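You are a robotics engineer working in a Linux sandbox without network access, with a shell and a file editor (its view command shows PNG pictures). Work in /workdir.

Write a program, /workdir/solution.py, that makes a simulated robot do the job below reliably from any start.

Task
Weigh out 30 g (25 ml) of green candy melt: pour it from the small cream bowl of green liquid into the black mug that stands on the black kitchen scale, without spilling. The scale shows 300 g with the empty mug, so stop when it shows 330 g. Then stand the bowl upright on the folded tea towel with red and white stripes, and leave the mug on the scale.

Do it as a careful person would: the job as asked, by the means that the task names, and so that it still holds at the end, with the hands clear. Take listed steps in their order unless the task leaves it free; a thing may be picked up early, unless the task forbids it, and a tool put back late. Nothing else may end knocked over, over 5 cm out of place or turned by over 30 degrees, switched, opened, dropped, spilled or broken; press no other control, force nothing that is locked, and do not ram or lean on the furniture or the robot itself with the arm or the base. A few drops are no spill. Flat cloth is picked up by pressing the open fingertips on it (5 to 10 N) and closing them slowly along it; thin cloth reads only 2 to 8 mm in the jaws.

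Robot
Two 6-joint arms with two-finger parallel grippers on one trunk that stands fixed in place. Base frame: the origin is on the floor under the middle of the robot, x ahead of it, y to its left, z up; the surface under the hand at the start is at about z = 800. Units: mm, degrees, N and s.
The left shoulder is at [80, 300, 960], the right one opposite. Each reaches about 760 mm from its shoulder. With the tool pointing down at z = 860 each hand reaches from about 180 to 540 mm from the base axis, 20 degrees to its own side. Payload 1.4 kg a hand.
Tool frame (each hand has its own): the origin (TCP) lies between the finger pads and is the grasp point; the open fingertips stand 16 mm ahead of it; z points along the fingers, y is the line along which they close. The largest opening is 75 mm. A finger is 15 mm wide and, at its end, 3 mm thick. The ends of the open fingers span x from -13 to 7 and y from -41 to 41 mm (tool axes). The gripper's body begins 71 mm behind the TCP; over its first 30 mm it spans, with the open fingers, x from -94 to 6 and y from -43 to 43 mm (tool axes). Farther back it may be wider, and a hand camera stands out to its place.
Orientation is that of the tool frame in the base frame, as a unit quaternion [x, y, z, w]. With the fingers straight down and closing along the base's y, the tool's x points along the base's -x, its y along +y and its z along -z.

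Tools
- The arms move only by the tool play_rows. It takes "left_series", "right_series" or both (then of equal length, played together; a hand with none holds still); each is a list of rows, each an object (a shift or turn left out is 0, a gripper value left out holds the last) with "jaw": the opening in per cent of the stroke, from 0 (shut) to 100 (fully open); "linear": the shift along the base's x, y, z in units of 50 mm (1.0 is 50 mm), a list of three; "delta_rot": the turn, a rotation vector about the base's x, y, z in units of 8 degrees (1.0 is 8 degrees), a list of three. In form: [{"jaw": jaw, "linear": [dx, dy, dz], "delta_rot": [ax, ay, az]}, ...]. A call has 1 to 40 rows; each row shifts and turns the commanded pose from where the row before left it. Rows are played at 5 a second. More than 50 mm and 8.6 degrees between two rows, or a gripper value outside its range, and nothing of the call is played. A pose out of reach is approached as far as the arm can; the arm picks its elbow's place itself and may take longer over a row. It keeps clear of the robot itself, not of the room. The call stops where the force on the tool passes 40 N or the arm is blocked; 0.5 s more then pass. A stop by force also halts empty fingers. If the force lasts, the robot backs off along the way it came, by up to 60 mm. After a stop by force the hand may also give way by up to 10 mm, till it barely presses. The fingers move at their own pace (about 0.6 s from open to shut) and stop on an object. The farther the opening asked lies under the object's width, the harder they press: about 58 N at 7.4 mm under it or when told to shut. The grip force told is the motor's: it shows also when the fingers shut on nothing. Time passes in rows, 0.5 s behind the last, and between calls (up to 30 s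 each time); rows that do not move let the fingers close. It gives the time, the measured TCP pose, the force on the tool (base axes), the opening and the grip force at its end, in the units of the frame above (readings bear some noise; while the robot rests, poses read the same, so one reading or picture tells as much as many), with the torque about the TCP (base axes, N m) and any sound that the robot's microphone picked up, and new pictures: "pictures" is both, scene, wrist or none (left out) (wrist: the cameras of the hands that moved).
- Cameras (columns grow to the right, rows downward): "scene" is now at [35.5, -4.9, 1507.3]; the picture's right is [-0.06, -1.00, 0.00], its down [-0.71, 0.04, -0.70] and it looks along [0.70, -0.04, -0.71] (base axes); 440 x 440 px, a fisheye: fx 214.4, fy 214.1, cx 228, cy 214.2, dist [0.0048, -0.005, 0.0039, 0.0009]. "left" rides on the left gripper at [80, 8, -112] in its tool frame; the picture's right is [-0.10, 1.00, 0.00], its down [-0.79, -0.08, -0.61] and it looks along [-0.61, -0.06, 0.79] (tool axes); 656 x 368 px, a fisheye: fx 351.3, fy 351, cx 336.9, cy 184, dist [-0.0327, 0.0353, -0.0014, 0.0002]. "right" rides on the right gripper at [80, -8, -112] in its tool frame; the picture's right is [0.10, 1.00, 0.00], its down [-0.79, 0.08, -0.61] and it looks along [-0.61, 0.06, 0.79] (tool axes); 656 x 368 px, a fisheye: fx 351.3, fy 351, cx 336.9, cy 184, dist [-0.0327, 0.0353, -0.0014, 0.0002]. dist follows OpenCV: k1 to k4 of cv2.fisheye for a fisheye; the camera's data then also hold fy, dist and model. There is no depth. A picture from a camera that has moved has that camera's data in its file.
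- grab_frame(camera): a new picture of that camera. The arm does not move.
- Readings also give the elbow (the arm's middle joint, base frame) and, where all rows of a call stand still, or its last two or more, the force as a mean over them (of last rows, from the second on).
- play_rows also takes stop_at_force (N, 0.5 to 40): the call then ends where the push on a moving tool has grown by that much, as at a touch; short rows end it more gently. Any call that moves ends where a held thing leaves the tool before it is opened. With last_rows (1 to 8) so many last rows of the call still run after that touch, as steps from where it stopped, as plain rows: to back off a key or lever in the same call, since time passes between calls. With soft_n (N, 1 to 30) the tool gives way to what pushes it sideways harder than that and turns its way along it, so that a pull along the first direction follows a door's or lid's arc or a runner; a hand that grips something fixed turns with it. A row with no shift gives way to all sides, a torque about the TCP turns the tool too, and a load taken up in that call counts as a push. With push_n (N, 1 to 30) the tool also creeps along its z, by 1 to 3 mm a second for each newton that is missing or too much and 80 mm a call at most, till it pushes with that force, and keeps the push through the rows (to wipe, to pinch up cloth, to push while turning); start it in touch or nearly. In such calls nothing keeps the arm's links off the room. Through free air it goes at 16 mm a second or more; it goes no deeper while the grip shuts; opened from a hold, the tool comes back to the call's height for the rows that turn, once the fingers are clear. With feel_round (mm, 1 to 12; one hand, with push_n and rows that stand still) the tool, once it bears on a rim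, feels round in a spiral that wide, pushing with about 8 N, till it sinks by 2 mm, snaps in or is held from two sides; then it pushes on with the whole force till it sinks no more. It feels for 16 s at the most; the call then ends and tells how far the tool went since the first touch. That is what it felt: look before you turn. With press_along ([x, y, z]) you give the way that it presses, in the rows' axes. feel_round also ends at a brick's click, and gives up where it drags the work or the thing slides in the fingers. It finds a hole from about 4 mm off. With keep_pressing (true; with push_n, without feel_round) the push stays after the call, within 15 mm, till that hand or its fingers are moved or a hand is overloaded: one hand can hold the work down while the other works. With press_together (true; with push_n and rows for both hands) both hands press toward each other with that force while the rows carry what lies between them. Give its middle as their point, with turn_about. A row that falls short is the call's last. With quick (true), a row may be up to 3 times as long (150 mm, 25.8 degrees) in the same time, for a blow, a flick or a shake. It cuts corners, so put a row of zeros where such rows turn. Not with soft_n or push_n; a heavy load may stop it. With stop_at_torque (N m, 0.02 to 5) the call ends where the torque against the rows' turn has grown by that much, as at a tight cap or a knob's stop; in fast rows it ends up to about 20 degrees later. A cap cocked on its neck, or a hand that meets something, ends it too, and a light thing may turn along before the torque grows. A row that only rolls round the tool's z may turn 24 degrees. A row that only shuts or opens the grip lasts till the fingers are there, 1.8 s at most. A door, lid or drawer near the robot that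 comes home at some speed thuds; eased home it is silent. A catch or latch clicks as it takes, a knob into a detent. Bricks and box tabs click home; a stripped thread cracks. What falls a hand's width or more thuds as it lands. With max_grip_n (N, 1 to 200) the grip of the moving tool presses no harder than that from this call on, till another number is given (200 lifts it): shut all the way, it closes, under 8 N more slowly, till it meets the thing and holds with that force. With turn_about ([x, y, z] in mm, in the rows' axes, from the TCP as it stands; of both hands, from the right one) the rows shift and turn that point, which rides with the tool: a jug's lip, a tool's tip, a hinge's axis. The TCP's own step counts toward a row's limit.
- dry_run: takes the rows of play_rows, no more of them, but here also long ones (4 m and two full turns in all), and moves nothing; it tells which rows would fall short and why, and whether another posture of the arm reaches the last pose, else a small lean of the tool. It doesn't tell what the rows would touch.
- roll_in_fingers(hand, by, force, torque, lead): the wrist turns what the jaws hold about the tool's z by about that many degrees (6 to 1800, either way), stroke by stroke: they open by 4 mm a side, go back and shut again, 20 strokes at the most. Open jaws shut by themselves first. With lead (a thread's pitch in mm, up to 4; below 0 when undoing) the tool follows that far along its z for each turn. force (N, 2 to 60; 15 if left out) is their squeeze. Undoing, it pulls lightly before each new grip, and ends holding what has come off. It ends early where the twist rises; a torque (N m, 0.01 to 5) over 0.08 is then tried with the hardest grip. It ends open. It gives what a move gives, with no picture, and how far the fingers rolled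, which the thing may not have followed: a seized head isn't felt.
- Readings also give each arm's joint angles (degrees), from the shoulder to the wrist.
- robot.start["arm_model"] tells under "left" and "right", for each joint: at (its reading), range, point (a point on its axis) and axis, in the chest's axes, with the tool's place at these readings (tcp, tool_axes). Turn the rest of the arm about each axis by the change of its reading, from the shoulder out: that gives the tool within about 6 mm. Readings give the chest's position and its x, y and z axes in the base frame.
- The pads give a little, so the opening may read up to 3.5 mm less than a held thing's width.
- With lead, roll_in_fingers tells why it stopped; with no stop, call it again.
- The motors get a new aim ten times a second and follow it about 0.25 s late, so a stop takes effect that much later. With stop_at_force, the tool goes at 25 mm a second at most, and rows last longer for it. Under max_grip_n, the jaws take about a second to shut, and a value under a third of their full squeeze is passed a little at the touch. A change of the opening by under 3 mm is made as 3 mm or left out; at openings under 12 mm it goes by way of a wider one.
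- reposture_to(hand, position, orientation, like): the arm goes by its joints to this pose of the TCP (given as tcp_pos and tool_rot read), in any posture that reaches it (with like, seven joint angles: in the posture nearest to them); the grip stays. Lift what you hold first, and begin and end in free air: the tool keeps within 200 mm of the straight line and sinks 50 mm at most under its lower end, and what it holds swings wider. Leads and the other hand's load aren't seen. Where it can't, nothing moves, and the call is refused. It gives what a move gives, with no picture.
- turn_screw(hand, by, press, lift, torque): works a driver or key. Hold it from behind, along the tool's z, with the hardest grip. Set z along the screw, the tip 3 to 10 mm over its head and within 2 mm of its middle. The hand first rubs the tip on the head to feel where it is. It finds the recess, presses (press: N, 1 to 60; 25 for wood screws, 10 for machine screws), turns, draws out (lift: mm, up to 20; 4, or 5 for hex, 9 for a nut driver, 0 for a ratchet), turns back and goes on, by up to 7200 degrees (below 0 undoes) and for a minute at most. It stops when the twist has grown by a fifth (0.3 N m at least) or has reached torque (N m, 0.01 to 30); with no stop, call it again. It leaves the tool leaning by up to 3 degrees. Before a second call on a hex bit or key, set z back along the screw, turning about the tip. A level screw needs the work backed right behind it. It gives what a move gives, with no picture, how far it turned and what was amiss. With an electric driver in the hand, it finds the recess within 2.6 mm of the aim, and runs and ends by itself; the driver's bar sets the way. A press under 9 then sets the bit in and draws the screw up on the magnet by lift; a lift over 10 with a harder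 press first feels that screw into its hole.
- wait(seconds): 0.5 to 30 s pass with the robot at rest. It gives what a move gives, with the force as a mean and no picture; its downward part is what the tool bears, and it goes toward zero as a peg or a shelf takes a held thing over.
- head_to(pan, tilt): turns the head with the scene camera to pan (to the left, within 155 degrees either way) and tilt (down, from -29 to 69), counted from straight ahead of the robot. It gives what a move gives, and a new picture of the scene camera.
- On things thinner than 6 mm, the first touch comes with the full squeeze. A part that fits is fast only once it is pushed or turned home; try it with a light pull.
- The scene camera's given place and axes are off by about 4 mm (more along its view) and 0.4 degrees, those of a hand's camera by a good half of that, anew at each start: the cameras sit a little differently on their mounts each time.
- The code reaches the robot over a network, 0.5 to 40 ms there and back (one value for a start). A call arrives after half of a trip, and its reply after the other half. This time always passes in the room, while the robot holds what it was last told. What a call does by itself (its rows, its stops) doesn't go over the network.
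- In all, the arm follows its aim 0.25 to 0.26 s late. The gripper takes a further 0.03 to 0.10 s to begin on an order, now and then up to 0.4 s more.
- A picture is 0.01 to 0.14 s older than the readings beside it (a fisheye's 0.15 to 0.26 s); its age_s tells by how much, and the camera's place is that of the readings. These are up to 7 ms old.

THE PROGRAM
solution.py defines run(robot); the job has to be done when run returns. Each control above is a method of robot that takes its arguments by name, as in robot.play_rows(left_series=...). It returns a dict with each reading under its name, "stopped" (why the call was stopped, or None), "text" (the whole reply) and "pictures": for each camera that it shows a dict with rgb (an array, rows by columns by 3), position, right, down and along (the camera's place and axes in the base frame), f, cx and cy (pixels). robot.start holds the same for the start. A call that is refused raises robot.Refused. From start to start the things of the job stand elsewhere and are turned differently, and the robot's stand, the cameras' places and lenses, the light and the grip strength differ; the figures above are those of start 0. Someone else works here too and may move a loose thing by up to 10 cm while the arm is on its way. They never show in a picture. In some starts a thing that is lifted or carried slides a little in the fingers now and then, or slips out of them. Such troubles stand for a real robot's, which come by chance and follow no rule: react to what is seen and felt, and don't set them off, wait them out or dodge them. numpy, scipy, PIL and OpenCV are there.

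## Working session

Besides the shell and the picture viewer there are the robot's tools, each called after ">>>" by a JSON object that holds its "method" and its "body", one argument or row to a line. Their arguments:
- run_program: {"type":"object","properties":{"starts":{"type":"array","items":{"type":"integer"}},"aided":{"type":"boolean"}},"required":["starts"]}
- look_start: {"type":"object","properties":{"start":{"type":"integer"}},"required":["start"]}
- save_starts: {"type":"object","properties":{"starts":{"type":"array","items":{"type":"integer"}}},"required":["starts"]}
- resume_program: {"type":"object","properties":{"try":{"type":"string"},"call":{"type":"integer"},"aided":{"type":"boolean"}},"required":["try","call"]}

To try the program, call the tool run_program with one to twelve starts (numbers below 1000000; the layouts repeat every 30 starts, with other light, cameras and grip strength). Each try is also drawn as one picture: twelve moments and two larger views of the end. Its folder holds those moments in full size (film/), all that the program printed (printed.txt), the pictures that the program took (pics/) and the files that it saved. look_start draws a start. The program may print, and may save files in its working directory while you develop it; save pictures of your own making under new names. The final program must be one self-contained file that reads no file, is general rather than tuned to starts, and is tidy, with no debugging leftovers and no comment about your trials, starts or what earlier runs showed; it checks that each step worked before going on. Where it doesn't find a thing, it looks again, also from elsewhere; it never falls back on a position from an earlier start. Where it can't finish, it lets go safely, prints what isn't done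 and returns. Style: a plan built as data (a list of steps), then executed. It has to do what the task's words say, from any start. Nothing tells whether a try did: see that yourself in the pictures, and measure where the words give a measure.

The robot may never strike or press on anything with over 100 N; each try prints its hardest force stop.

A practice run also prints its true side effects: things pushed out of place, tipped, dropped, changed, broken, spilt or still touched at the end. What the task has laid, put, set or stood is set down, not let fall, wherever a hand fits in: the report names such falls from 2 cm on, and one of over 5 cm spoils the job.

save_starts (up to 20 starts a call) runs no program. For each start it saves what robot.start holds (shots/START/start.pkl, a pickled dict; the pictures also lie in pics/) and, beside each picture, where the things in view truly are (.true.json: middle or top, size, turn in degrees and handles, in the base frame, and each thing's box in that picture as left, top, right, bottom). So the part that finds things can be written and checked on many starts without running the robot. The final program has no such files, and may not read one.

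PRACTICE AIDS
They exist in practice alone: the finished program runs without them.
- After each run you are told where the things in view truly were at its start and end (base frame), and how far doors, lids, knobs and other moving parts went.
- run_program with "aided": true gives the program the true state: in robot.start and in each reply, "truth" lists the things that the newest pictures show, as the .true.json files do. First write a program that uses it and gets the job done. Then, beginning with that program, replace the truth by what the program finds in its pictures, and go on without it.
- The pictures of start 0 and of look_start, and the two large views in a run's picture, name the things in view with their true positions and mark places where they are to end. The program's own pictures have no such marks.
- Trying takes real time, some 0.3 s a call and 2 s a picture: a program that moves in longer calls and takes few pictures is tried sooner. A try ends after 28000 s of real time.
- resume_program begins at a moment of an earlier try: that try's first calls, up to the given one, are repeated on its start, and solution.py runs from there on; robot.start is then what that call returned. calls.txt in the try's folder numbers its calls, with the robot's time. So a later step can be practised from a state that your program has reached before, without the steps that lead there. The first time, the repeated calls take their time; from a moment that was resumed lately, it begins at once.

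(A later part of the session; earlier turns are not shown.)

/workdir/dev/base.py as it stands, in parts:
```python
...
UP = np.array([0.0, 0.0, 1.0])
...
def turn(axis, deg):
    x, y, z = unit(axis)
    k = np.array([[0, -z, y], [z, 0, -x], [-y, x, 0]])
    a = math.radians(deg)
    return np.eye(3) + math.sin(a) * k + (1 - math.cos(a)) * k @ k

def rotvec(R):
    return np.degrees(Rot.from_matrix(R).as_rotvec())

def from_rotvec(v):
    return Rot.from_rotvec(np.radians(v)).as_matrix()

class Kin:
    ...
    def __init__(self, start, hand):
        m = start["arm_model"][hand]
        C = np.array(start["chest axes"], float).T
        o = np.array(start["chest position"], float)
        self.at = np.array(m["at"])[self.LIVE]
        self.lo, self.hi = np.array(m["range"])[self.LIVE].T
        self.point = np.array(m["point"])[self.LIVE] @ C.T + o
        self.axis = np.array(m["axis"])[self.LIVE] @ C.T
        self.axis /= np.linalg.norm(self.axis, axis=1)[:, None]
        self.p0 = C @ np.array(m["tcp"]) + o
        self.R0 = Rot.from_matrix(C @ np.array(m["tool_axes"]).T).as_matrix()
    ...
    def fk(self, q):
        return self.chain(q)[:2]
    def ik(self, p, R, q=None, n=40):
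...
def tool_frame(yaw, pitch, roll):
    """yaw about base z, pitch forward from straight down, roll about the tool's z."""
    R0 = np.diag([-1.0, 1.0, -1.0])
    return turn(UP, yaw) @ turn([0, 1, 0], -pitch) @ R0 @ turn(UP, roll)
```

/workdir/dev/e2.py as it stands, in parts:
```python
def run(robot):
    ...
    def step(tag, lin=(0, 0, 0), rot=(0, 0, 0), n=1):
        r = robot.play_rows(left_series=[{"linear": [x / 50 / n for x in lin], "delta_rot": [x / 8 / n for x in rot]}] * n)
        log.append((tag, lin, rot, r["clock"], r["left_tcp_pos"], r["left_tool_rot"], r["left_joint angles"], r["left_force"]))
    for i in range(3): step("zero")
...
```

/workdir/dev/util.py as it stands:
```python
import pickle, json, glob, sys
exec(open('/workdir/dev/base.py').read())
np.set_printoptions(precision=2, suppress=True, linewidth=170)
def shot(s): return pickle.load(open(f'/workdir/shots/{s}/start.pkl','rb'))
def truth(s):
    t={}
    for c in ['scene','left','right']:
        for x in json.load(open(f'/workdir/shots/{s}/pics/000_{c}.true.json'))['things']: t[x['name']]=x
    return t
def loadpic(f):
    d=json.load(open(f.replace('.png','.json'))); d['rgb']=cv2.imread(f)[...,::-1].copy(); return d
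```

>>> {"method": "run_program", "body": {
  "starts": [0]
}}

```text
start 0: the program ran to its end; ended at 63 s after 83 calls; force stops 0; side effects: none; picture: runs/004_start0/film.png
truly, at the start (base frame, mm): small bowl middle [723.0, 9.0, 820.0], turned -175.0 degrees; mug middle [403.0, -168.0, 865.0], turned -90.0 degrees; folded tea towel middle [365.0, 89.0, 808.0], turned -110.0 degrees; right eye of the bomb middle [424.0, 393.0, 866.0], turned -136.0 degrees; left eye of the bomb middle [422.0, 411.0, 866.0], turned -99.0 degrees; chocolate bomb with eyes middle [426.0, 403.0, 833.0], turned -110.0 degrees; paper case of the bomb with eyes middle [425.0, 400.0, 814.0], turned -90.0 degrees; food brush middle [315.0, 400.0, 803.0], turned -90.0 degrees; kitchen scale tare button middle [299.0, -205.0, 819.0], slid to -0.0 (shut 0.0, open 2.0); kitchen scale middle [385.0, -150.0, 809.0], turned -90.0 degrees; round piping nozzle middle [522.0, -394.0, 814.0], turned -4.0 degrees; round-tip piping bag middle [519.0, -488.0, 820.0]; grass piping nozzle middle [601.0, -394.0, 814.0], turned -177.0 degrees; skeleton hand ornament middle [648.0, 218.0, 821.0], turned -90.0 degrees; grass-tip piping bag middle [602.0, -488.0, 821.0]; short flameless candle middle [698.0, -188.0, 875.0], turned -50.0 degrees
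truly, at the end (base frame, mm): small bowl middle [723.0, 9.0, 820.0], turned -175.0 degrees; mug middle [403.0, -168.0, 865.0], turned -90.0 degrees; folded tea towel middle [365.0, 89.0, 808.0], turned -110.0 degrees; kitchen scale tare button middle [299.0, -205.0, 819.0], slid to -0.0 (shut 0.0, open 2.0); kitchen scale middle [385.0, -150.0, 809.0], turned -90.0 degrees; round piping nozzle middle [522.0, -394.0, 814.0], turned -4.0 degrees; skeleton hand ornament middle [648.0, 218.0, 821.0], turned -90.0 degrees; string lights middle [761.0, 78.0, 810.0]; bat stopper middle [809.0, 3.0, 934.0], turned -95.0 degrees; lace cloth middle [786.0, 80.0, 800.0], its own corners [[488.0, 480.0, 800.0], [488.0, -320.0, 800.0], [1085.0, -320.0, 800.0], [1085.0, 480.0, 800.0]], 100% lying open; round-tip piping bag middle [519.0, -488.0, 820.0]; grass piping nozzle middle [601.0, -394.0, 814.0], turned -177.0 degrees; potion bottle middle [809.0, 3.0, 858.0], turned -95.0 degrees; tall flameless candle middle [859.0, 115.0, 895.0], turned -90.0 degrees; grass-tip piping bag middle [602.0, -488.0, 821.0]; skull stopper middle [806.0, -122.0, 945.0], turned -108.0 degrees
truly, parts that move: kitchen scale tare button slides from 0 (shut) to 2 (open) mm: -0 at the start, -0 to -0 on the way, -0 at the end
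left t 1.1 p [396.3 297.2 954.7] err [-1.7 -0.8 -5.3] rot err [-0.23  0.92 -0.23] q [0.4, 25.2, 0.0, 79.7, 76.1, 89.8, 0.2] F [0.0, 0.1, -2.8] w 75.0 None
left t 4.3 p [594.2  94.9 942.6] err [-5.8  4.9  2.6] rot err [-0.1   0.34  0.55] q [22.6, 34.4, 0.0, 80.3, 15.6, 92.3, -12.8] F [-9.2, 4.8, -1.1] w 75.0 None
{'stopped': None, 'text': 'left hand would fall short: row 1 (row 1: the arm is stretched; short by 107.0 mm and 0.0 degrees; no clear posture reaches the last pose from here)', 'left hand would fall short': 'row 1 (row 1: the arm is stretched; short by 107.0 mm and 0.0 degrees; no clear posture reaches the last pose from here)', 'pictures': {}}
{'stopped': None, 'text': 'every row is in reach', 'every row is in reach': '', 'pictures': {}}
```

```bash
cd /workdir; cat > /tmp/a.py <<'E'
exec(open('/workdir/dev/util.py').read())
L=pickle.load(open('runs/004_start0/log.pkl','rb'))
R0=Rot.from_quat(L[0][5]).as_matrix(); p0=np.array(L[0][4])
for t,lin,rot,c,p,q,j,F in L:
    print(t,c,np.array(p)-p0,rotvec(Rot.from_quat(q).as_matrix()@R0.T).round(1),np.array(j)[[0,1,3,4,5,6]],F[2])
E
python3 /tmp/a.py | sed 's/  */ /g'
```

```text
zero 5.0 [0. 0. 0.] [0. 0. 0.] [ 22.7 34.3 80.3 15.6 92.3 -12.8] -0.3
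zero 5.7 [0.1 0. 0. ] [0. 0. 0.] [ 22.7 34.3 80.3 15.6 92.3 -12.8] -0.3
zero 6.4 [ 0.1 -0.1 0. ] [-0.1 -0.1 -0.1] [ 22.7 34.3 80.3 15.6 92.3 -12.8] -0.4
up 7.1 [ 1.7 -0.7 3.2] [-0.2 -0.5 -0.1] [ 22.7 34.4 79.8 15.7 92.3 -12.8] -0.6
up 7.8 [ 4.2 -1.8 6. ] [-0.3 -0.7 -0. ] [ 22.7 34.7 78.8 16.1 92.3 -12.8] -1.7
up 8.5 [ 4.2 -1.9 6.9] [-0.3 -0.7 -0. ] [ 22.7 34.7 78.5 16.3 92.3 -12.8] -2.0
up 9.3 [ 4.8 -1.2 8.4] [-0.3 -0.6 0. ] [ 22.6 34.7 78. 16.8 92.2 -12.8] -2.5
up 10.1 [ 4.5 -1.9 10. ] [-0.3 -0.6 -0.1] [ 22.7 34.7 77.7 17.2 92.3 -12.8] -1.4
up 10.8 [ 4.6 -1.9 11.4] [-0.2 -0.6 0. ] [ 22.7 34.7 77.4 17.6 92.3 -12.8] -1.3
up 11.5 [ 6.1 -2.7 15.6] [-0.3 -0.9 -0.2] [ 22.7 34.7 76.5 18.2 92.3 -12.8] -1.2
up 12.2 [ 6. -2.2 17.7] [-0.3 -0.7 -0.1] [ 22.7 34.7 76. 18.8 92.2 -12.9] -0.9
up 12.9 [ 5.6 -2.4 18.5] [-0.2 -0.7 -0.1] [ 22.7 34.7 75.7 19.2 92.3 -12.9] -1.3
up 13.6 [ 5.6 -2.3 19.9] [-0.3 -0.6 -0.1] [ 22.7 34.7 75.4 19.6 92.3 -12.8] -3.0
up 14.3 [ 5.6 -2.5 21.5] [-0.1 -0.5 -0.1] [ 22.7 34.7 75. 20.1 92.3 -12.9] -1.0
up 15.0 [ 5.4 -2.4 21.3] [-0.1 -0.5 -0.1] [ 22.7 34.7 75. 20.2 92.3 -12.9] -2.2
dn 15.7 [ 5.4 -2.6 21.5] [-0.2 -0.5 -0.2] [ 22.7 34.7 75. 20.1 92.3 -12.9] -0.2
dn 16.5 [ 5.5 -2.3 21.2] [-0. -0.4 -0.2] [ 22.7 34.7 75. 20.1 92.2 -12.9] -1.1
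dn 17.2 [ 6.3 -2. 21.6] [-0.2 -0.7 -0.2] [ 22.6 34.8 75. 19.9 92.2 -12.9] 0.9
dn 17.9 [ 5.9 -3. 20.4] [-0.2 -0.7 -0.2] [ 22.7 34.7 75.3 19.6 92.3 -12.9] 1.0
dn 18.6 [ 5.4 -2.8 18.2] [-0.2 -0.6 -0.1] [ 22.7 34.8 75.7 19.2 92.3 -12.9] 1.9
dn 19.3 [ 5.9 -3.1 17.7] [-0.3 -0.8 -0.1] [ 22.8 34.8 76. 18.7 92.3 -12.9] 2.9
dn 20.0 [ 5.7 -2.6 15.6] [-0.2 -0.7 -0.2] [ 22.7 34.8 76.4 18.4 92.3 -12.9] 1.7
dn 20.7 [ 6.4 -3.1 15. ] [-0.3 -0.9 -0.2] [ 22.7 34.9 76.5 18. 92.3 -12.9] 2.1
dn 21.4 [ 6. -3.4 12.7] [-0.3 -0.9 -0.3] [ 22.8 34.9 77. 17.5 92.3 -12.9] 2.3
dn 22.1 [ 6.2 -3.4 11.4] [-0.4 -1. -0.2] [ 22.8 34.9 77.3 17.1 92.3 -12.9] 2.4
dn 22.9 [ 6.1 -3.5 9.7] [-0.4 -1. -0.2] [ 22.8 35. 77.7 16.7 92.3 -12.9] 3.2
dn 23.6 [ 6. -3.5 7.8] [-0.4 -1. -0.2] [ 22.8 35. 77.9 16.4 92.3 -12.9] 2.6
dn 24.3 [ 6.4 -3.8 5.6] [-0.4 -1. -0.2] [ 22.8 35.2 78.1 16. 92.3 -12.9] 2.8
dn 25.0 [ 5.2 -3.5 1.4] [-0.2 -0.7 -0.2] [ 22.8 35.3 78.9 15.4 92.3 -12.9] 1.5
dn 25.7 [ 5.7 -3.8 0.1] [-0.3 -0.9 -0.3] [ 22.8 35.4 79.1 15. 92.3 -12.9] 1.3
dn 26.4 [ 6. -3. -1.7] [-0.3 -0.9 -0.3] [ 22.7 35.4 79.6 14.4 92.3 -12.9] 2.7
zero 27.1 [ 6. -3. -1.7] [-0.3 -0.9 -0.3] [ 22.7 35.4 79.6 14.4 92.3 -12.9] 2.1
zero 27.8 [ 5.9 -3. -1.8] [-0.3 -0.9 -0.3] [ 22.7 35.4 79.6 14.4 92.3 -12.9] 1.0
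zero 28.6 [ 5.9 -3. -1.9] [-0.3 -0.9 -0.3] [ 22.7 35.4 79.6 14.4 92.3 -12.9] 1.3
y+ 29.3 [ 6.1 -1.8 -2.6] [-0.3 -0.9 -0.2] [ 22.6 35.4 79.7 14.3 92.2 -13. ] 2.2
y+ 30.0 [ 5.8 -1.4 -3.5] [-0.3 -0.8 -0.1] [ 22.6 35.4 79.9 14.2 92.2 -13. ] 1.0
y+ 30.7 [ 5.3 -0.2 -5.7] [-0.2 -0.6 -0.3] [ 22.4 35.4 80.3 14. 92. -13.2] 1.0
y+ 31.4 [ 5.7 1.1 -6.1] [-0.2 -0.6 -0.2] [ 22.3 35.4 80.4 14. 91.8 -13.3] 2.2
y+ 32.1 [ 4.6 3.8 -9.6] [-0. -0.2 -0.3] [ 22. 35.4 81. 13.8 91.6 -13.4] 1.5
y+ 32.8 [ 4.5 7. -12. ] [-0. -0. -0.3] [ 21.6 35.3 81.3 13.7 91.3 -13.6] 1.0
y+ 33.5 [ 5.1 8. -12. ] [-0. -0. -0.3] [ 21.5 35.4 81.3 13.7 91.2 -13.7] 0.6
y+ 34.2 [ 3.6 10.4 -15.9] [ 0.1 0.3 -0.4] [ 21.3 35.3 82.1 13.3 91. -13.8] 0.9
y- 35.0 [ 3.4 9.9 -16.2] [ 0.2 0.5 -0.3] [ 21.4 35.3 82.1 13.3 91.1 -13.8] -0.6
y- 35.7 [ 3.5 9.5 -15.9] [ 0.1 0.3 -0.4] [ 21.4 35.4 82. 13.3 91.1 -13.8] -1.6
y- 36.4 [ 5.2 7.2 -11.9] [ 0.1 -0.1 -0.5] [ 21.6 35.4 81.4 13.4 91.1 -13.8] -0.3
y- 37.1 [ 5.5 6.3 -11.2] [-0. -0.1 -0.6] [ 21.6 35.4 81.3 13.4 91.2 -13.8] -1.6
y- 37.8 [ 6.2 4.2 -8.9] [-0.1 -0.5 -0.6] [ 21.8 35.4 80.9 13.5 91.2 -13.7] -0.8
y- 38.5 [ 5.5 2.7 -8.7] [-0.2 -0.5 -0.8] [ 22. 35.4 80.9 13.5 91.3 -13.7] -0.6
y- 39.2 [ 4.6 0.3 -8.4] [-0.2 -0.5 -0.8] [ 22.3 35.4 80.8 13.6 91.5 -13.5] -0.3
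y- 39.9 [ 5.2 -1.3 -7.1] [-0.3 -0.8 -0.8] [ 22.5 35.5 80.5 13.7 91.6 -13.4] -0.6
y- 40.6 [ 4.6 -4.2 -6.4] [-0.4 -0.7 -0.8] [ 22.8 35.5 80.3 13.8 91.8 -13.3] -1.9
y- 41.4 [ 4.5 -5.9 -7.1] [-0.3 -0.8 -0.8] [ 23. 35.7 80.1 13.8 92. -13.1] -0.7
rx+ 42.1 [ 4.3 -6.6 -5.7] [-0.2 -0.7 -0.9] [ 23.1 35.7 79.8 14.2 92.1 -13.2] -0.7
rx+ 42.8 [ 4.3 -6.9 -5.3] [ 0.4 -1.1 -0.4] [ 23.4 35.7 79.8 14. 93.1 -13.2] 0.3
rx+ 43.5 [ 4. -7. -6.1] [ 0.9 -0.9 -0.3] [ 23.6 35.8 79.6 14.4 93.5 -13.3] -1.4
rx+ 44.2 [ 4.5 -6.8 -6.1] [ 1.3 -1.2 -0.7] [ 23.6 35.9 79.5 14.3 93.6 -13.8] -0.4
rx+ 44.9 [ 4.7 -6.8 -6.2] [ 1.5 -1.2 -0.6] [ 23.6 35.9 79.5 14.3 93.7 -13.9] 0.5
rx+ 45.6 [ 4.7 -6.4 -6.2] [ 1.9 -1.3 -0.4] [ 23.7 35.9 79.5 14.3 94.3 -14.1] 0.2
rx+ 46.3 [ 4.4 -7.1 -6.5] [ 2.3 -1.5 -0.3] [ 24. 36. 79.5 14.3 94.9 -14.2] -1.6
rx+ 47.0 [ 4.6 -6.8 -6.3] [ 2.7 -1.7 -0.7] [ 24. 36. 79.5 14.3 94.9 -14.8] 0.3
rx+ 47.8 [ 4.2 -7.6 -6.7] [ 3.3 -1.7 -0.5] [ 24.3 36.1 79.5 14.3 95.4 -14.9] -0.5
rx+ 48.5 [ 5. -7.3 -7.1] [ 3.7 -1.9 -0.4] [ 24.4 36.3 79.2 14.4 95.9 -15.1] -0.3
rx+ 49.2 [ 5. -7.4 -7.2] [ 3.7 -1.9 -0.4] [ 24.4 36.3 79.2 14.4 95.9 -15.1] -0.7
rx+ 49.9 [ 5.1 -7.1 -7.1] [ 4.2 -2. -0.4] [ 24.5 36.4 79.2 14.4 96.4 -15.4] -0.6
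rx- 50.6 [ 4.9 -7.5 -6.9] [ 4.2 -2. -0.4] [ 24.5 36.3 79.2 14.4 96.4 -15.3] -0.2
rx- 51.3 [ 5.9 -7.8 -6. ] [ 3.9 -2.4 -0.3] [ 24.5 36.3 79.2 14. 96.4 -15.3] 2.0
rx- 52.0 [ 6. -7.6 -6.6] [ 3.8 -2.2 -0.5] [ 24.4 36.4 79.2 14.1 96. -15.3] -1.1
rx- 52.7 [ 5.9 -8.1 -6.4] [ 3.5 -2.1 -0.6] [ 24.4 36.3 79.2 14.1 95.8 -15.1] 0.1
rx- 53.5 [ 5.7 -8.5 -6.4] [ 3.3 -2. -0.5] [ 24.3 36.3 79.2 14.1 95.6 -14.9] 1.0
rx- 54.2 [ 5.6 -8.8 -6.4] [ 2.9 -1.9 -0.7] [ 24.2 36.3 79.2 14.1 95.1 -14.8] -0.4
rx- 54.9 [ 5.5 -9.6 -6.4] [ 2.7 -1.8 -0.9] [ 24.2 36.3 79.2 14.1 94.9 -14.8] 1.6
rx- 55.6 [ 4.2 -9.1 -7.7] [ 2. -1.2 -0.6] [ 24.1 36.3 79.1 14.6 94.5 -14. ] -0.7
rx- 56.3 [ 4.2 -9.6 -7.7] [ 1.8 -1.1 -0.7] [ 24. 36.3 79.1 14.5 94.2 -14. ] 0.1
rx- 57.0 [ 4.6 -8.9 -8.1] [ 1.2 -0.8 -0.9] [ 23.7 36.3 79.1 14.5 93.4 -13.7] 1.0
rx- 57.7 [ 4.6 -8.8 -8.1] [ 1.2 -0.8 -0.9] [ 23.7 36.3 79.1 14.5 93.4 -13.7] 0.5
rx- 58.4 [ 4.8 -8.6 -7.9] [ 0.5 -0.6 -0.9] [ 23.4 36.3 79.1 14.5 92.7 -13.4] 0.6
rx- 59.1 [ 4.7 -8.8 -8.4] [-0.1 -0.3 -0.6] [ 23.3 36.3 79.1 14.5 92.4 -12.7] -1.0
rx- 59.9 [ 4.8 -8.8 -8.3] [-0.1 -0.3 -0.6] [ 23.3 36.3 79.1 14.5 92.4 -12.7] -0.6
wait 63.4 [ 4.9 -8.6 -8.2] [-0.1 -0.4 -0.6] [ 23.3 36.4 79.1 14.5 92.4 -12.7] -0.6
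```

```bash
cd /workdir; cat > /tmp/a.py <<'E'
exec(open('/workdir/dev/util.py').read())
for s in range(30):
    st=shot(s); T=truth(s)
    if np.linalg.norm(np.array(st['right_tcp_pos'])-[397,-300,885])>8 or s<2: print(s, st['right_tcp_pos'], st['right_tool_rot'], st['right_joint angles'], T['mug']['centre'], st['chest position'])
st=shot(0); k=Kin(st,'left')
L=pickle.load(open('runs/004_start0/log.pkl','rb'))
p=np.array([600,90,940.])+ (np.array(st['left_tcp_pos'])-st['left_tcp_pos']); R=tool_frame(-20,50,15); q=np.array(L[0][6])[Kin.LIVE]
QC=[];QM=[]
for t,lin,rot,c,pp,qq,j,F in L[:-1]:
    p=p+lin; R=from_rotvec(rot)@R; q,e=k.ik(p,R,q); QC.append(q); 
    qm,e=k.ik(np.array(pp),Rot.from_quat(qq).as_matrix(),q); QM.append(np.array(j)[Kin.LIVE])
print('ik vs read',qm-QM[-1], k.fk(QM[-1])[0]-pp)
QC=np.array(QC);QM=np.array(QM)
print((QC-QM).min(0),(QC-QM).max(0))
import matplotlib; matplotlib.use('Agg'); import matplotlib.pyplot as plt
f,a=plt.subplots(2,3,figsize=(12,6))
for i in range(6): a.flat[i].plot(QC[:,i]); a.flat[i].plot(QM[:,i],'.-')
plt.tight_layout(); plt.savefig('v/m.png',dpi=80)
E
python3 /tmp/a.py
```

```text
0 [396.8, -299.4, 884.4] [-0.004, 1.0, -0.003, -0.001] [0.3, 26.8, 0.0, 93.3, 60.0, 90.3, -0.2] [403.0, -168.0, 865.0] [0.1, 0.0, 960.2]
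1 [396.9, -301.7, 884.5] [0.0, 1.0, 0.0, 0.0] [-0.3, 26.8, 0.0, 93.3, 59.9, 90.0, -0.3] [403.0, -168.0, 865.0] [-0.1, 0.1, 960.1]
2 [496.9, -298.9, 874.0] [-0.005, 1.0, -0.003, 0.0] [0.3, 52.3, 0.0, 53.2, 74.6, 90.4, -0.3] [353.0, -268.0, 865.0] [-0.1, 0.2, 960.0]
3 [306.5, -298.9, 884.3] [-0.003, 1.0, 0.005, 0.003] [-0.1, 7.9, 0.0, 118.4, 53.4, 89.4, -0.4] [403.0, -218.0, 865.0] [0.0, 0.0, 960.0]
6 [307.3, -299.6, 884.3] [-0.004, 1.0, -0.002, 0.004] [0.3, 7.9, 0.0, 118.3, 53.4, 90.2, -0.3] [403.0, -268.0, 865.0] [0.0, 0.0, 960.1]
9 [496.6, -299.0, 871.9] [-0.004, 1.0, -0.003, -0.001] [0.3, 52.4, 0.0, 53.4, 74.4, 90.3, -0.3] [353.0, -268.0, 865.0] [0.1, 0.0, 959.9]
10 [497.6, -299.7, 874.1] [-0.004, 1.0, -0.004, 0.002] [0.3, 52.3, 0.0, 53.2, 74.4, 90.4, -0.3] [353.0, -268.0, 865.0] [0.1, -0.1, 959.8]
17 [495.9, -299.2, 874.6] [-0.004, 1.0, -0.003, -0.002] [0.3, 52.2, 0.0, 53.2, 74.8, 90.3, -0.2] [353.0, -268.0, 865.0] [0.0, -0.2, 960.0]
25 [306.1, -300.3, 884.5] [0.0, 1.0, 0.002, 0.001] [-0.2, 8.0, 0.0, 118.3, 53.6, 89.7, -0.2] [403.0, -218.0, 865.0] [0.2, 0.1, 959.8]
28 [303.4, -299.7, 884.4] [-0.004, 1.0, -0.003, -0.005] [0.3, 8.0, 0.0, 118.4, 54.2, 90.3, -0.2] [453.0, -268.0, 865.0] [-0.1, -0.0, 960.1]
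ik vs read [ 0.03  0.06 -0.01  0.07  0.01 -0.04] [0.3  0.18 0.73]
[-0.33 -0.31 -1.85 -0.82 -0.61 -0.5 ] [0.42 1.69 0.66 0.51 0.8  0.69]Traceback (most recent call last):
  File "/tmp/a.py", line 15, in <module>
    import matplotlib; matplotlib.use('Agg'); import matplotlib.pyplot as plt
    ^^^^^^^^^^^^^^^^^
ModuleNotFoundError: No module named 'matplotlib'
```

```bash
cd /workdir; fc-list 2>/dev/null | head; find / -iname "*.ttf" -o -iname "*.otf" 2>/dev/null | head
cat > dev/arm.py <<'E'

BOWL_R, BOWL_H, WALL_SLOPE = 40.5, 39.0, 18.0
MUG_R, MUG_H, SCALE_H = 39.0, 95.0, 18.0
PLAY = np.array([0.3, 0.8, 1.0, 0.55, 0.55, 0.5])

def pose(p=(0, 0, 0), R=None):
    T = np.eye(4)
    T[:3, 3] = p
    if R is not None:
        T[:3, :3] = R
    return T

def shifted(T, d):
    return pose(T[:3, 3] + d, T[:3, :3])

def apply(T, P):
    return np.asarray(P, float) @ T[:3, :3].T + T[:3, 3]

def blend(A, B, s):
    v = rotvec(B[:3, :3] @ A[:3, :3].T)
    return pose(A[:3, 3] + s * (B[:3, 3] - A[:3, 3]), from_rotvec(s * v) @ A[:3, :3])

def gap(A, B):
    return np.linalg.norm(B[:3, 3] - A[:3, 3]), np.linalg.norm(rotvec(B[:3, :3] @ A[:3, :3].T))

def grip_in_bowl(side, lean, depth=12.0, slope=WALL_SLOPE):
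    """Tool pose in the bowl's frame (origin mid rim, z up, x forward); side=+1: on the left."""
    out, fwd = np.array([0.0, side, 0.0]), np.array([1.0, 0.0, 0.0])
    b, a = math.radians(slope), math.radians(lean)
    fall = -math.cos(b) * UP - math.sin(b) * out
    y = side * (math.cos(b) * out - math.sin(b) * UP)
    z = math.cos(a) * fall + math.sin(a) * fwd
    tip = (BOWL_R - 1.8) * out + depth * fall + 0.5 * depth * math.tan(a) * fwd
    return pose(tip - 16 * z, np.array([np.cross(y, z), y, z]).T)

class Arm:
    def __init__(self, bot, hand):
        self.bot, self.hand = bot, hand
        self.kin = Kin(bot.robot.start, hand)
        self.aim = self.pose
        self.q_aim = self.q
        self.slack = np.zeros(6)
    @property
    def pose(self):
        r = self.bot.last
        return pose(r[self.hand + "_tcp_pos"], Rot.from_quat(r[self.hand + "_tool_rot"]).as_matrix())
    @property
    def q(self):
        return self.solve(self.pose, np.array(self.bot.last[self.hand + "_joint angles"])[Kin.LIVE])[0]
    def solve(self, T, q=None):
        return self.kin.ik(T[:3, 3], T[:3, :3], self.q_aim if q is None else q)
    def fk(self, q):
        return pose(*self.kin.fk(q))
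    def play(self, poses, jaws=None, **kw):
        rows, prev = [], self.aim
        for i, T in enumerate(poses):
            row = {"linear": ((T[:3, 3] - prev[:3, 3]) / 50).tolist(),
                   "delta_rot": (rotvec(T[:3, :3] @ prev[:3, :3].T) / 8).tolist()}
            if jaws is not None:
                row["jaw"] = float(jaws[i] if np.ndim(jaws) else jaws)
            rows.append(row)
            prev = T
        for i in range(0, len(rows), 40):
            k = dict(kw)
            if i + 40 < len(rows):
                k.pop("pictures", None)
            q0, a0 = self.q, self.q_aim
            r = self.bot.call("play_rows", **{self.hand + "_series": rows[i:i + 40]}, **k)
            if r["stopped"]:
                self.aim, self.q_aim = self.pose, self.q
                self.slack[:] = 0
                break
            self.aim = poses[min(i + 40, len(rows)) - 1]
            self.q_aim = self.solve(self.aim, self.q)[0]
            self.slack = np.clip(self.slack + (self.q_aim - a0) - (self.q - q0), -PLAY, PLAY)
        return r
    def line(self, T, speed=120, spin=25, **kw):
        d, a = gap(self.aim, T)
        n = max(1, math.ceil(1.5 * 5 * max(d / speed, a / spin)))
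        s = np.arange(1, n + 1) / n
        return self.play([blend(self.aim, T, x) for x in s * s * (3 - 2 * s)], **kw)
    def swing(self, T, q=None, rate=25, **kw):
        q, e = self.solve(T, q)
        d, a = gap(self.aim, T)
        n = max(1, math.ceil(1.5 * 5 * max(np.abs(q - self.q_aim).max() / rate, d / 140, a / 25)))
        s = np.arange(1, n + 1) / n
        return self.play([self.fk(self.q_aim + x * (q - self.q_aim)) for x in s * s * (3 - 2 * s)], **kw)
    def nudge(self, T, speed=40, **kw):
        """Aim so that the joints, friction and all, come to rest at T."""
        q = self.q
        e = self.solve(T, q)[0] - q
        want = PLAY * np.clip(e / 0.25, -1, 1)
        return self.line(self.fk(self.q_aim + e + want - self.slack), speed, **kw)

class Bot:
    def __init__(self, robot):
        self.robot, self.last = robot, robot.start
        self.arm = {h: Arm(self, h) for h in ("left", "right")}
        self.n = 0
    def call(self, name, **kw):
        r = getattr(self.robot, name)(**kw)
        self.n += 1
        self.last = {**self.last, **r}
        if r.get("pictures"):
            pickle.dump({k: v for k, v in self.last.items() if k != "arm_model"}, open(f"rep{self.n:03d}.pkl", "wb"))
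        return r
E
cat > dev/e3.py <<'E'
import pickle
np.set_printoptions(precision=1, suppress=True, linewidth=160)
def run(robot):
    b = Bot(robot)
    T = {t["name"]: t for t in robot.start["truth"]}
    bowl = np.array(T["small bowl"]["centre"]); bowl[2] = 839
    mug = np.array(T["mug"]["centre"]); mug[2] = 913
    def show(a, tgt, tag):
        P = a.pose
        print(tag, b.n, "err", P[:3, 3] - tgt[:3, 3], rotvec(P[:3, :3] @ tgt[:3, :3].T), "lag", (a.q_aim - a.q).round(2).tolist(), b.last["stopped"])
    for h, a in b.arm.items():
        p = a.pose[:3, 3]
        a.line(pose([p[0], p[1], 925], tool_frame(0, 10 if p[0] > 450 else 0, 0)))
        a.line(pose([p[0], p[1], 985], tool_frame(0, 25 if p[0] > 450 else 5, 0)))
        a.line(pose([330, 400 * np.sign(p[1]), 1000], tool_frame(15 * np.sign(p[1]), 15, 0)))
    b.call("head_to", pan=0, tilt=50)
    best = None
    for lean in range(42, 66, 3):
        for h, a in b.arm.items():
            side = -1 if h == "left" else 1
            s = a.kin.point[0]
            hd = math.degrees(math.atan2(bowl[1] - s[1], bowl[0] - s[0]))
            B = pose(bowl, turn(UP, hd + side * 22)); G = grip_in_bowl(side, lean)
            q, e = a.solve(shifted(B @ G, [0, 0, 15]), [hd * side, 55, 55, 20, 90, 0])
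            if e < 0.5 and q[2] > 28 and not best: best = (a, B, G, q, side, lean, hd)
    a, B, G, q, side, lean, hd = best
    print(a.hand, lean, q)
    back = -turn(UP, hd) @ [1, 0, 0]
    g = B @ G
    a.swing(shifted(g, 130 * back + [0, 0, 170]), q, jaws=100)
    for d, z in ((70, 100), (40, 70), (20, 45)):
        t = shifted(g, d * back + [0, 0, z])
        a.nudge(t, 80, pictures="wrist"); show(a, t, "pre")
    a.nudge(t); show(a, t, "again")
    a.nudge(t); show(a, t, "again")
    t = shifted(g, 10 * back + [0, 0, 35])
    a.nudge(t, jaws=45, pictures="both"); show(a, t, "low")
    a.line(shifted(g, 130 * back + [0, 0, 170]))
    s = a.kin.point[0]
    hm = math.degrees(math.atan2(mug[1] - s[1], mug[0] - s[0]))
    for off in (130, 80, 40):
        M = pose(mug + [0, 0, 75], turn(UP, hm + side * 15)) @ pose([0, side * off, 0])
        t = M @ G
        print(a.solve(t))
        a.nudge(t, 100, pictures="wrist"); show(a, t, "mug")
    M = pose(mug + [0, 0, 50], turn(UP, hm + side * 15)) @ pose(R=turn([1, 0, 0], side * 30)) @ pose([0, side * 40, 0])
    t = M @ G
    a.nudge(t, 100, pictures="both"); show(a, t, "pour")
E
cat dev/base.py dev/arm.py dev/e3.py > solution.py
```

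```text
(no output)
```

>>> {"method": "run_program", "body": {
  "starts": [0,2,12,20],
  "aided": true
}}

```text
start 0: the program ran to its end; ended at 40 s after 19 calls; force stops 0; side effects: none; picture: runs/005_start0/film.png
truly, at the start (base frame, mm): small bowl middle [723.0, 9.0, 820.0], turned -175.0 degrees; mug middle [403.0, -168.0, 865.0], turned -90.0 degrees; folded tea towel middle [365.0, 89.0, 808.0], turned -110.0 degrees; right eye of the bomb middle [424.0, 393.0, 866.0], turned -136.0 degrees; left eye of the bomb middle [422.0, 411.0, 866.0], turned -99.0 degrees; chocolate bomb with eyes middle [426.0, 403.0, 833.0], turned -110.0 degrees; paper case of the bomb with eyes middle [425.0, 400.0, 814.0], turned -90.0 degrees; food brush middle [315.0, 400.0, 803.0], turned -90.0 degrees; kitchen scale tare button middle [299.0, -205.0, 819.0], slid to -0.0 (shut 0.0, open 2.0); kitchen scale middle [385.0, -150.0, 809.0], turned -90.0 degrees; round piping nozzle middle [522.0, -394.0, 814.0], turned -4.0 degrees; round-tip piping bag middle [519.0, -488.0, 820.0]; grass piping nozzle middle [601.0, -394.0, 814.0], turned -177.0 degrees; skeleton hand ornament middle [648.0, 218.0, 821.0], turned -90.0 degrees; grass-tip piping bag middle [602.0, -488.0, 821.0]; short flameless candle middle [698.0, -188.0, 875.0], turned -50.0 degrees
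truly, at the end (base frame, mm): small bowl middle [723.0, 9.0, 820.0], turned -175.0 degrees; mug middle [403.0, -168.0, 865.0], turned -90.0 degrees; folded tea towel middle [365.0, 89.0, 808.0], turned -110.0 degrees; kitchen scale tare button middle [299.0, -205.0, 819.0], slid to -0.0 (shut 0.0, open 2.0); kitchen scale middle [385.0, -150.0, 809.0], turned -90.0 degrees; round piping nozzle middle [522.0, -394.0, 814.0], turned -4.0 degrees; round-tip piping bag middle [519.0, -488.0, 820.0]; grass piping nozzle middle [601.0, -394.0, 814.0], turned -177.0 degrees; grass-tip piping bag middle [602.0, -488.0, 821.0]; short flameless candle middle [698.0, -188.0, 875.0], turned -50.0 degrees; eye dish middle [705.0, -410.0, 807.0], turned -90.0 degrees; teaspoon middle [580.0, -670.0, 807.0], turned 0.0 degrees
truly, parts that move: kitchen scale tare button slides from 0 (shut) to 2 (open) mm: -0 at the start, -0 to -0 on the way, -0 at the end; remote off button slides from 0 (shut) to 2 (open) mm: -0 at the start, -0 to -0 on the way, -0 at the end
left 57 [ 26.3  72.1  38.6  10.7  83.1 -25.4]
pre 9 err [3.7 1.8 6.7] [-0.3 -0.8 -0.1] lag [-0.13, 0.87, -0.37, -0.91, -0.16, -0.19] None
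pre 10 err [ 1.2 -1.2  4. ] [-0.1 -0.4  0.2] lag [-0.06, 0.88, -0.46, 0.01, 0.24, 0.33] None
pre 11 err [ 2.8 -1.4  4.4] [-0.5 -0.6 -0.2] lag [-0.39, 0.6, -0.06, 0.22, -0.27, -0.41] None
again 12 err [-2.2  2.1 -8.8] [0.5 0.8 0.2] lag [-0.09, -0.97, 0.04, 0.03, 0.36, -0.09] None
again 13 err [ 0.8 -0.1  4.8] [-0.2 -0.1 -0.1] lag [-0.08, -0.77, -0.36, -0.46, -0.15, -0.1] None
low 14 err [1.6 1.2 7.4] [-0.1 -0.8  0.4] lag [-0.13, 1.41, -1.47, 0.64, -0.0, -0.06] None
(array([ 76.1,  25.9,  89.8,   7. , 105.9, -11.2]), 0.006550073317005039)
mug 16 err [1.4 3.1 9.8] [-1.1 -0.1  0.4] lag [0.39, 0.56, -0.03, -0.32, 0.49, 0.23] None
(array([ 69.7,  25. ,  91.2,   5.6, 100.4, -14.8]), 0.024150201059049546)
mug 17 err [-1.   1.2 -1.4] [-0.   0.1 -0.4] lag [-0.15, 1.03, -0.25, 0.04, -0.12, -0.39] None
(array([ 64.5,  25.2,  91. ,   5.2,  96. , -17.5]), 0.009448381745106994)
mug 18 err [-0.4 -3.   2.8] [-0.1 -0.3 -0.4] lag [-0.39, 0.72, -0.54, -0.11, -0.52, -0.23] None
pour 19 err [ 1.9 -2.5  3.5] [-0.3 -0.2 -0.1] lag [-0.37, 0.56, -0.2, 0.13, -0.47, 0.56] None

start 2: the program ran to its end; ended at 39 s after 19 calls; force stops 0; side effects: none; picture: runs/005_start2/film.png
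truly, at the start (base frame, mm): small bowl middle [650.0, -77.0, 820.0], turned 27.0 degrees; mug middle [353.0, -268.0, 865.0], turned -90.0 degrees; folded tea towel middle [300.0, 51.0, 808.0], turned 122.0 degrees; right eye of the bomb middle [374.0, 293.0, 866.0], turned -136.0 degrees; left eye of the bomb middle [372.0, 311.0, 866.0], turned -99.0 degrees; chocolate bomb with eyes middle [376.0, 303.0, 833.0], turned -110.0 degrees; paper case of the bomb with eyes middle [375.0, 300.0, 814.0], turned -90.0 degrees; short flameless candle middle [648.0, -288.0, 875.0], turned -50.0 degrees; food brush middle [265.0, 300.0, 803.0], turned -90.0 degrees; kitchen scale middle [335.0, -250.0, 809.0], turned -90.0 degrees; round piping nozzle middle [472.0, -494.0, 814.0], turned -4.0 degrees; remote off button middle [516.0, 470.0, 815.0], slid to -0.0 (shut 0.0, open 2.0); grass piping nozzle middle [551.0, -494.0, 814.0], turned -177.0 degrees; candle remote middle [530.0, 470.0, 807.0], turned -90.0 degrees; remote on button middle [551.0, 470.0, 815.0], slid to -0.0 (shut 0.0, open 2.0); candy eye middle [631.0, -498.0, 806.0], turned 40.0 degrees
truly, at the end (base frame, mm): small bowl middle [650.0, -77.0, 820.0], turned 27.0 degrees; mug middle [353.0, -268.0, 865.0], turned -90.0 degrees; folded tea towel middle [300.0, 51.0, 808.0], turned 122.0 degrees; left eye of the bomb middle [372.0, 311.0, 866.0], turned -99.0 degrees; right eye of the bomb middle [374.0, 293.0, 866.0], turned -136.0 degrees; chocolate bomb with eyes middle [376.0, 303.0, 833.0], turned -110.0 degrees; kitchen scale middle [335.0, -250.0, 809.0], turned -90.0 degrees; paper case of the bomb with eyes middle [375.0, 300.0, 814.0], turned -90.0 degrees; food brush middle [265.0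, 300.0, 803.0], turned -90.0 degrees; remote off button middle [516.0, 470.0, 815.0], slid to -0.0 (shut 0.0, open 2.0); candle remote middle [530.0, 470.0, 807.0], turned -90.0 degrees; remote on button middle [551.0, 470.0, 815.0], slid to -0.0 (shut 0.0, open 2.0); sponge middle [495.0, 620.0, 816.0]; soiled paper case middle [610.0, 525.0, 814.0], turned -50.0 degrees; short flameless candle middle [648.0, -288.0, 875.0], turned -50.0 degrees; round piping nozzle middle [472.0, -494.0, 814.0], turned -4.0 degrees
truly, parts that move: remote off button slides from 0 (shut) to 2 (open) mm: -0 at the start, -0 to -0 on the way, -0 at the end; remote on button slides from 0 (shut) to 2 (open) mm: -0 at the start, -0 to -0 on the way, -0 at the end; dial turns from 0 (shut) to 355 (open) degrees: 0 at the start, 0 to 0 on the way, 0 at the end
right 42 [ 26.   52.1  67.8  15.   91.6 -24.3]
pre 9 err [2.7 0.3 6.6] [ 0.3 -0.4  0. ] lag [-0.19, 0.45, 0.14, -1.31, -0.32, -0.39] None
pre 10 err [5.6 0.5 8. ] [ 0.6 -1.3  0. ] lag [-0.07, 0.57, -0.16, -0.88, 0.1, -0.14] None
pre 11 err [4.8 2.7 8.1] [ 0.7 -1.6  0.1] lag [-0.07, 0.91, -0.73, -0.17, 0.05, 0.24] None
again 12 err [-2.5 -1.6 -7.3] [-0.1  0.7 -0. ] lag [-0.01, 0.64, 0.18, 0.19, 0.16, 0.09] None
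again 13 err [1.1 0.7 1.1] [ 0.2 -0.2 -0. ] lag [0.03, -0.77, -0.76, 0.28, 0.32, -0.24] None
low 14 err [2.1 0.1 3.1] [ 0.2 -0.5  0.2] lag [-0.09, 0.93, -0.76, 0.31, -0.02, 0.05] None
(array([ 56. , -14.1, 122.2,  41.3, 124.8,  18. ]), 0.02288317312637386)
mug 16 err [-1.  -1.9 -0.7] [ 0.  -0.   0.1] lag [0.33, -0.38, 0.41, 0.45, 0.63, 0.71] None
(array([ 45.2, -21.2, 127.9,  37.1, 118.8,   7.5]), 0.00014298996848575608)
mug 17 err [-1.  -1.5 -0.8] [-0.1  0.  -0.1] lag [-0.25, -0.68, 0.69, -0.75, -0.6, -0.35] None
(array([ 35.1, -25.3, 131. ,  34.2, 112.5,  -1.4]), 0.02693289282415259)
mug 18 err [-0.5 -0.6 -0.5] [ 0.2 -0.2  0.1] lag [-0.16, -0.44, 0.47, -0.35, -0.42, -0.14] None
pour 19 err [0.9 0.5 7.7] [ 0.4 -1.1 -0.2] lag [-0.29, 0.13, -0.27, 0.12, -0.56, 0.37] None

start 12: the program ran to its end; ended at 40 s after 19 calls; force stops 0; side effects: none; picture: runs/005_start12/film.png
truly, at the start (base frame, mm): small bowl middle [755.0, 48.0, 820.0], turned 176.0 degrees; mug middle [453.0, -118.0, 865.0], turned -90.0 degrees; folded tea towel middle [393.0, 124.0, 808.0], turned 14.0 degrees; right eye of the bomb middle [474.0, 443.0, 866.0], turned -136.0 degrees; food brush middle [365.0, 450.0, 803.0], turned -90.0 degrees; kitchen scale tare button middle [349.0, -155.0, 819.0], slid to -0.0 (shut 0.0, open 2.0); left eye of the bomb middle [472.0, 461.0, 866.0], turned -99.0 degrees; chocolate bomb with eyes middle [476.0, 453.0, 833.0], turned -110.0 degrees; paper case of the bomb with eyes middle [475.0, 450.0, 814.0], turned -90.0 degrees; round piping nozzle middle [572.0, -344.0, 814.0], turned -4.0 degrees; kitchen scale middle [435.0, -100.0, 809.0], turned -90.0 degrees; round-tip piping bag middle [569.0, -438.0, 820.0];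 grass piping nozzle middle [651.0, -344.0, 814.0], turned -177.0 degrees; grass-tip piping bag middle [652.0, -438.0, 821.0]; skeleton hand ornament middle [698.0, 268.0, 821.0], turned -90.0 degrees; eye dish middle [755.0, -360.0, 807.0], turned -90.0 degrees
truly, at the end (base frame, mm): small bowl middle [755.0, 48.0, 820.0], turned 176.0 degrees; mug middle [453.0, -118.0, 865.0], turned -90.0 degrees; folded tea towel middle [393.0, 124.0, 808.0], turned 14.0 degrees; kitchen scale tare button middle [349.0, -155.0, 819.0], slid to -0.0 (shut 0.0, open 2.0); kitchen scale middle [435.0, -100.0, 809.0], turned -90.0 degrees; round-tip piping bag middle [569.0, -438.0, 820.0]; round piping nozzle middle [572.0, -344.0, 814.0], turned -4.0 degrees; grass-tip piping bag middle [652.0, -438.0, 821.0]; grass piping nozzle middle [651.0, -344.0, 814.0], turned -177.0 degrees; short flameless candle middle [748.0, -138.0, 875.0], turned -50.0 degrees; teaspoon middle [630.0, -620.0, 807.0], turned 0.0 degrees
truly, parts that move: kitchen scale tare button slides from 0 (shut) to 2 (open) mm: -0 at the start, -0 to -0 on the way, -0 at the end; remote off button slides from 0 (shut) to 2 (open) mm: -0 at the start, -0 to -0 on the way, -0 at the end
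left 60 [ 22.1  78.2  28.6  12.   81.5 -25.2]
pre 9 err [ 2.3 -0.9  4.2] [-0.2 -0.7 -0.4] lag [-0.11, 0.81, -0.58, -0.61, -0.17, -0.3] None
pre 10 err [ 1.8 -1.   5.5] [-0.2 -0.6  0.1] lag [-0.08, 0.93, -0.4, 0.09, 0.4, 0.37] None
pre 11 err [ 2.8 -2.5  6.5] [-0.3 -0.7 -0.3] lag [-0.19, 0.46, 0.76, -0.46, -0.31, -0.07] None
again 12 err [-0.4  0.  -5.1] [ 0.1  0.1 -0.1] lag [-0.05, -1.0, 0.53, -0.37, 0.39, 0.18] None
again 13 err [ 2.2 -2.   6.4] [-0.3 -0.7 -0.2] lag [-0.03, -1.15, 0.1, -0.09, 0.16, 0.1] None
low 14 err [ 2.  -1.2 10.4] [-0.4 -1.2  0.1] lag [-0.15, 1.27, -1.36, 0.95, -0.01, -0.1] None
(array([ 69.3,  23.4,  95.7,   0.5, 105.4, -12. ]), 0.002936836095155574)
mug 16 err [-2.   4.4  5.4] [-0.8 -0.3  0.4] lag [0.18, 0.78, -0.82, 0.5, 0.07, 0.1] None
(array([ 62.6,  22.5,  97. ,  -0.7,  99.6, -15.3]), 0.02404872330750723)
mug 17 err [ 0.2 -0.5  1. ] [ 0.  -0.1 -0.1] lag [-0.28, 0.82, -0.58, -0.28, -0.54, -0.45] None
(array([ 57.3,  22.8,  96.8,  -1. ,  95. , -17.9]), 0.007975466355779382)
mug 18 err [-0.3  1.  -1.7] [ 0.4 -0.  -0. ] lag [-0.29, 0.75, -0.76, -0.33, -0.65, -0.39] None
pour 19 err [ 0.8 -0.8  3.8] [-0.2 -0.2 -0.1] lag [-0.26, 0.85, -0.69, 0.37, -0.5, 0.52] None

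start 20: the program ran to its end; ended at 35 s after 19 calls; force stops 0; side effects: none; picture: runs/005_start20/film.png
truly, at the start (base frame, mm): small bowl middle [741.0, -69.0, 820.0], turned -89.0 degrees; mug middle [503.0, -168.0, 865.0], turned -90.0 degrees; folded tea towel middle [466.0, 80.0, 808.0], turned -45.0 degrees; kitchen scale tare button middle [399.0, -205.0, 819.0], slid to -0.0 (shut 0.0, open 2.0); food brush middle [415.0, 400.0, 803.0], turned -90.0 degrees; paper case of the bomb with eyes middle [525.0, 400.0, 814.0], turned -90.0 degrees; kitchen scale middle [485.0, -150.0, 809.0], turned -90.0 degrees; round-tip piping bag middle [619.0, -488.0, 820.0]; grass piping nozzle middle [701.0, -394.0, 814.0], turned -177.0 degrees; grass-tip piping bag middle [702.0, -488.0, 821.0]; skeleton hand ornament middle [748.0, 218.0, 821.0], turned -90.0 degrees; remote off button middle [666.0, 570.0, 815.0], slid to -0.0 (shut 0.0, open 2.0); candle remote middle [680.0, 570.0, 807.0], turned -90.0 degrees; remote on button middle [701.0, 570.0, 815.0], slid to -0.0 (shut 0.0, open 2.0); short flameless candle middle [798.0, -188.0, 875.0], turned -50.0 degrees; eye dish middle [805.0, -410.0, 807.0], turned -90.0 degrees
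truly, at the end (base frame, mm): small bowl middle [741.0, -69.0, 820.0], turned -89.0 degrees; mug middle [509.0, -172.0, 865.0], turned -77.0 degrees; folded tea towel middle [466.0, 80.0, 808.0], turned -45.0 degrees; kitchen scale middle [485.0, -150.0, 809.0], turned -90.0 degrees; food brush middle [415.0, 400.0, 803.0], turned -90.0 degrees; chocolate bomb with eyes middle [526.0, 403.0, 833.0], turned -110.0 degrees; paper case of the bomb with eyes middle [525.0, 400.0, 814.0], turned -90.0 degrees; short flameless candle middle [798.0, -188.0, 875.0], turned -50.0 degrees; grass piping nozzle middle [701.0, -394.0, 814.0], turned -177.0 degrees; remote off button middle [666.0, 570.0, 815.0], slid to -0.0 (shut 0.0, open 2.0); candle remote middle [680.0, 570.0, 807.0], turned -90.0 degrees; remote on button middle [701.0, 570.0, 815.0], slid to -0.0 (shut 0.0, open 2.0); skull stopper middle [906.0, -122.0, 945.0], turned -108.0 degrees
truly, parts that move: kitchen scale tare button slides from 0 (shut) to 2 (open) mm: -0 at the start, -0 to -0 on the way, -0 at the end; remote off button slides from 0 (shut) to 2 (open) mm: -0 at the start, -0 to -0 on the way, -0 at the end; remote on button slides from 0 (shut) to 2 (open) mm: -0 at the start, -0 to -0 on the way, -0 at the end
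right 54 [ 21.8  73.1  34.6  16.5  84.8 -25.4]
pre 9 err [1.2 1.2 3.4] [ 0.4 -0.4  0.2] lag [-0.19, 0.84, -0.79, -0.33, -0.15, -0.43] None
pre 10 err [ 0.1 -2.5 -1.3] [-0.6 -0.2 -0.4] lag [-0.1, 1.04, -1.76, 1.08, -0.16, 0.1] None
pre 11 err [1.2 1.7 4.2] [ 0.3 -0.2  0.1] lag [-0.1, 0.84, -0.64, 0.45, -0.39, 0.41] None
again 12 err [-0.4  0.9 -1.1] [-0.2  0.1  0.2] lag [-0.09, -0.67, 0.62, -0.37, 0.27, -0.07] None
again 13 err [-0.4 -0.  -2.7] [-0.1  0.4 -0. ] lag [-0.05, -1.02, 0.98, -0.73, 0.03, 0.38] None
low 14 err [1.8 1.4 4.7] [ 0.4 -0.7 -0.1] lag [-0.04, 0.69, -0.71, 0.73, -0.01, -0.31] None
(array([ 46.6,   5. , 113.9,   8.4, 112.6,  -5.5]), 0.0034363557081794663)
mug 16 err [-2.  -1.2 -0.9] [ 0.2  0.  -0.1] lag [0.28, -0.45, 0.24, 0.0, 0.56, 0.38] None
(array([ 38.3,   2.8, 116.7,   6.1, 106. , -10.7]), 0.03133565359277433)
mug 17 err [-1.8 -1.9 -2.2] [-0.1  0.1 -0.1] lag [-0.21, -0.6, 0.25, -0.1, -0.55, -0.43] None
(array([ 31.5,   2.2, 117.6,   4.9, 100.4, -14.8]), 0.010703153880346233)
mug 18 err [-0.8  0.   1.2] [ 0.  -0.1  0.3] lag [-0.22, -0.61, 0.3, -0.39, -0.31, -0.21] None
pour 19 err [ 1.3 -0.1  0.6] [ 0.1  0.4 -0. ] lag [-0.07, 0.25, -0.23, 0.02, -0.31, 0.43] None
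```

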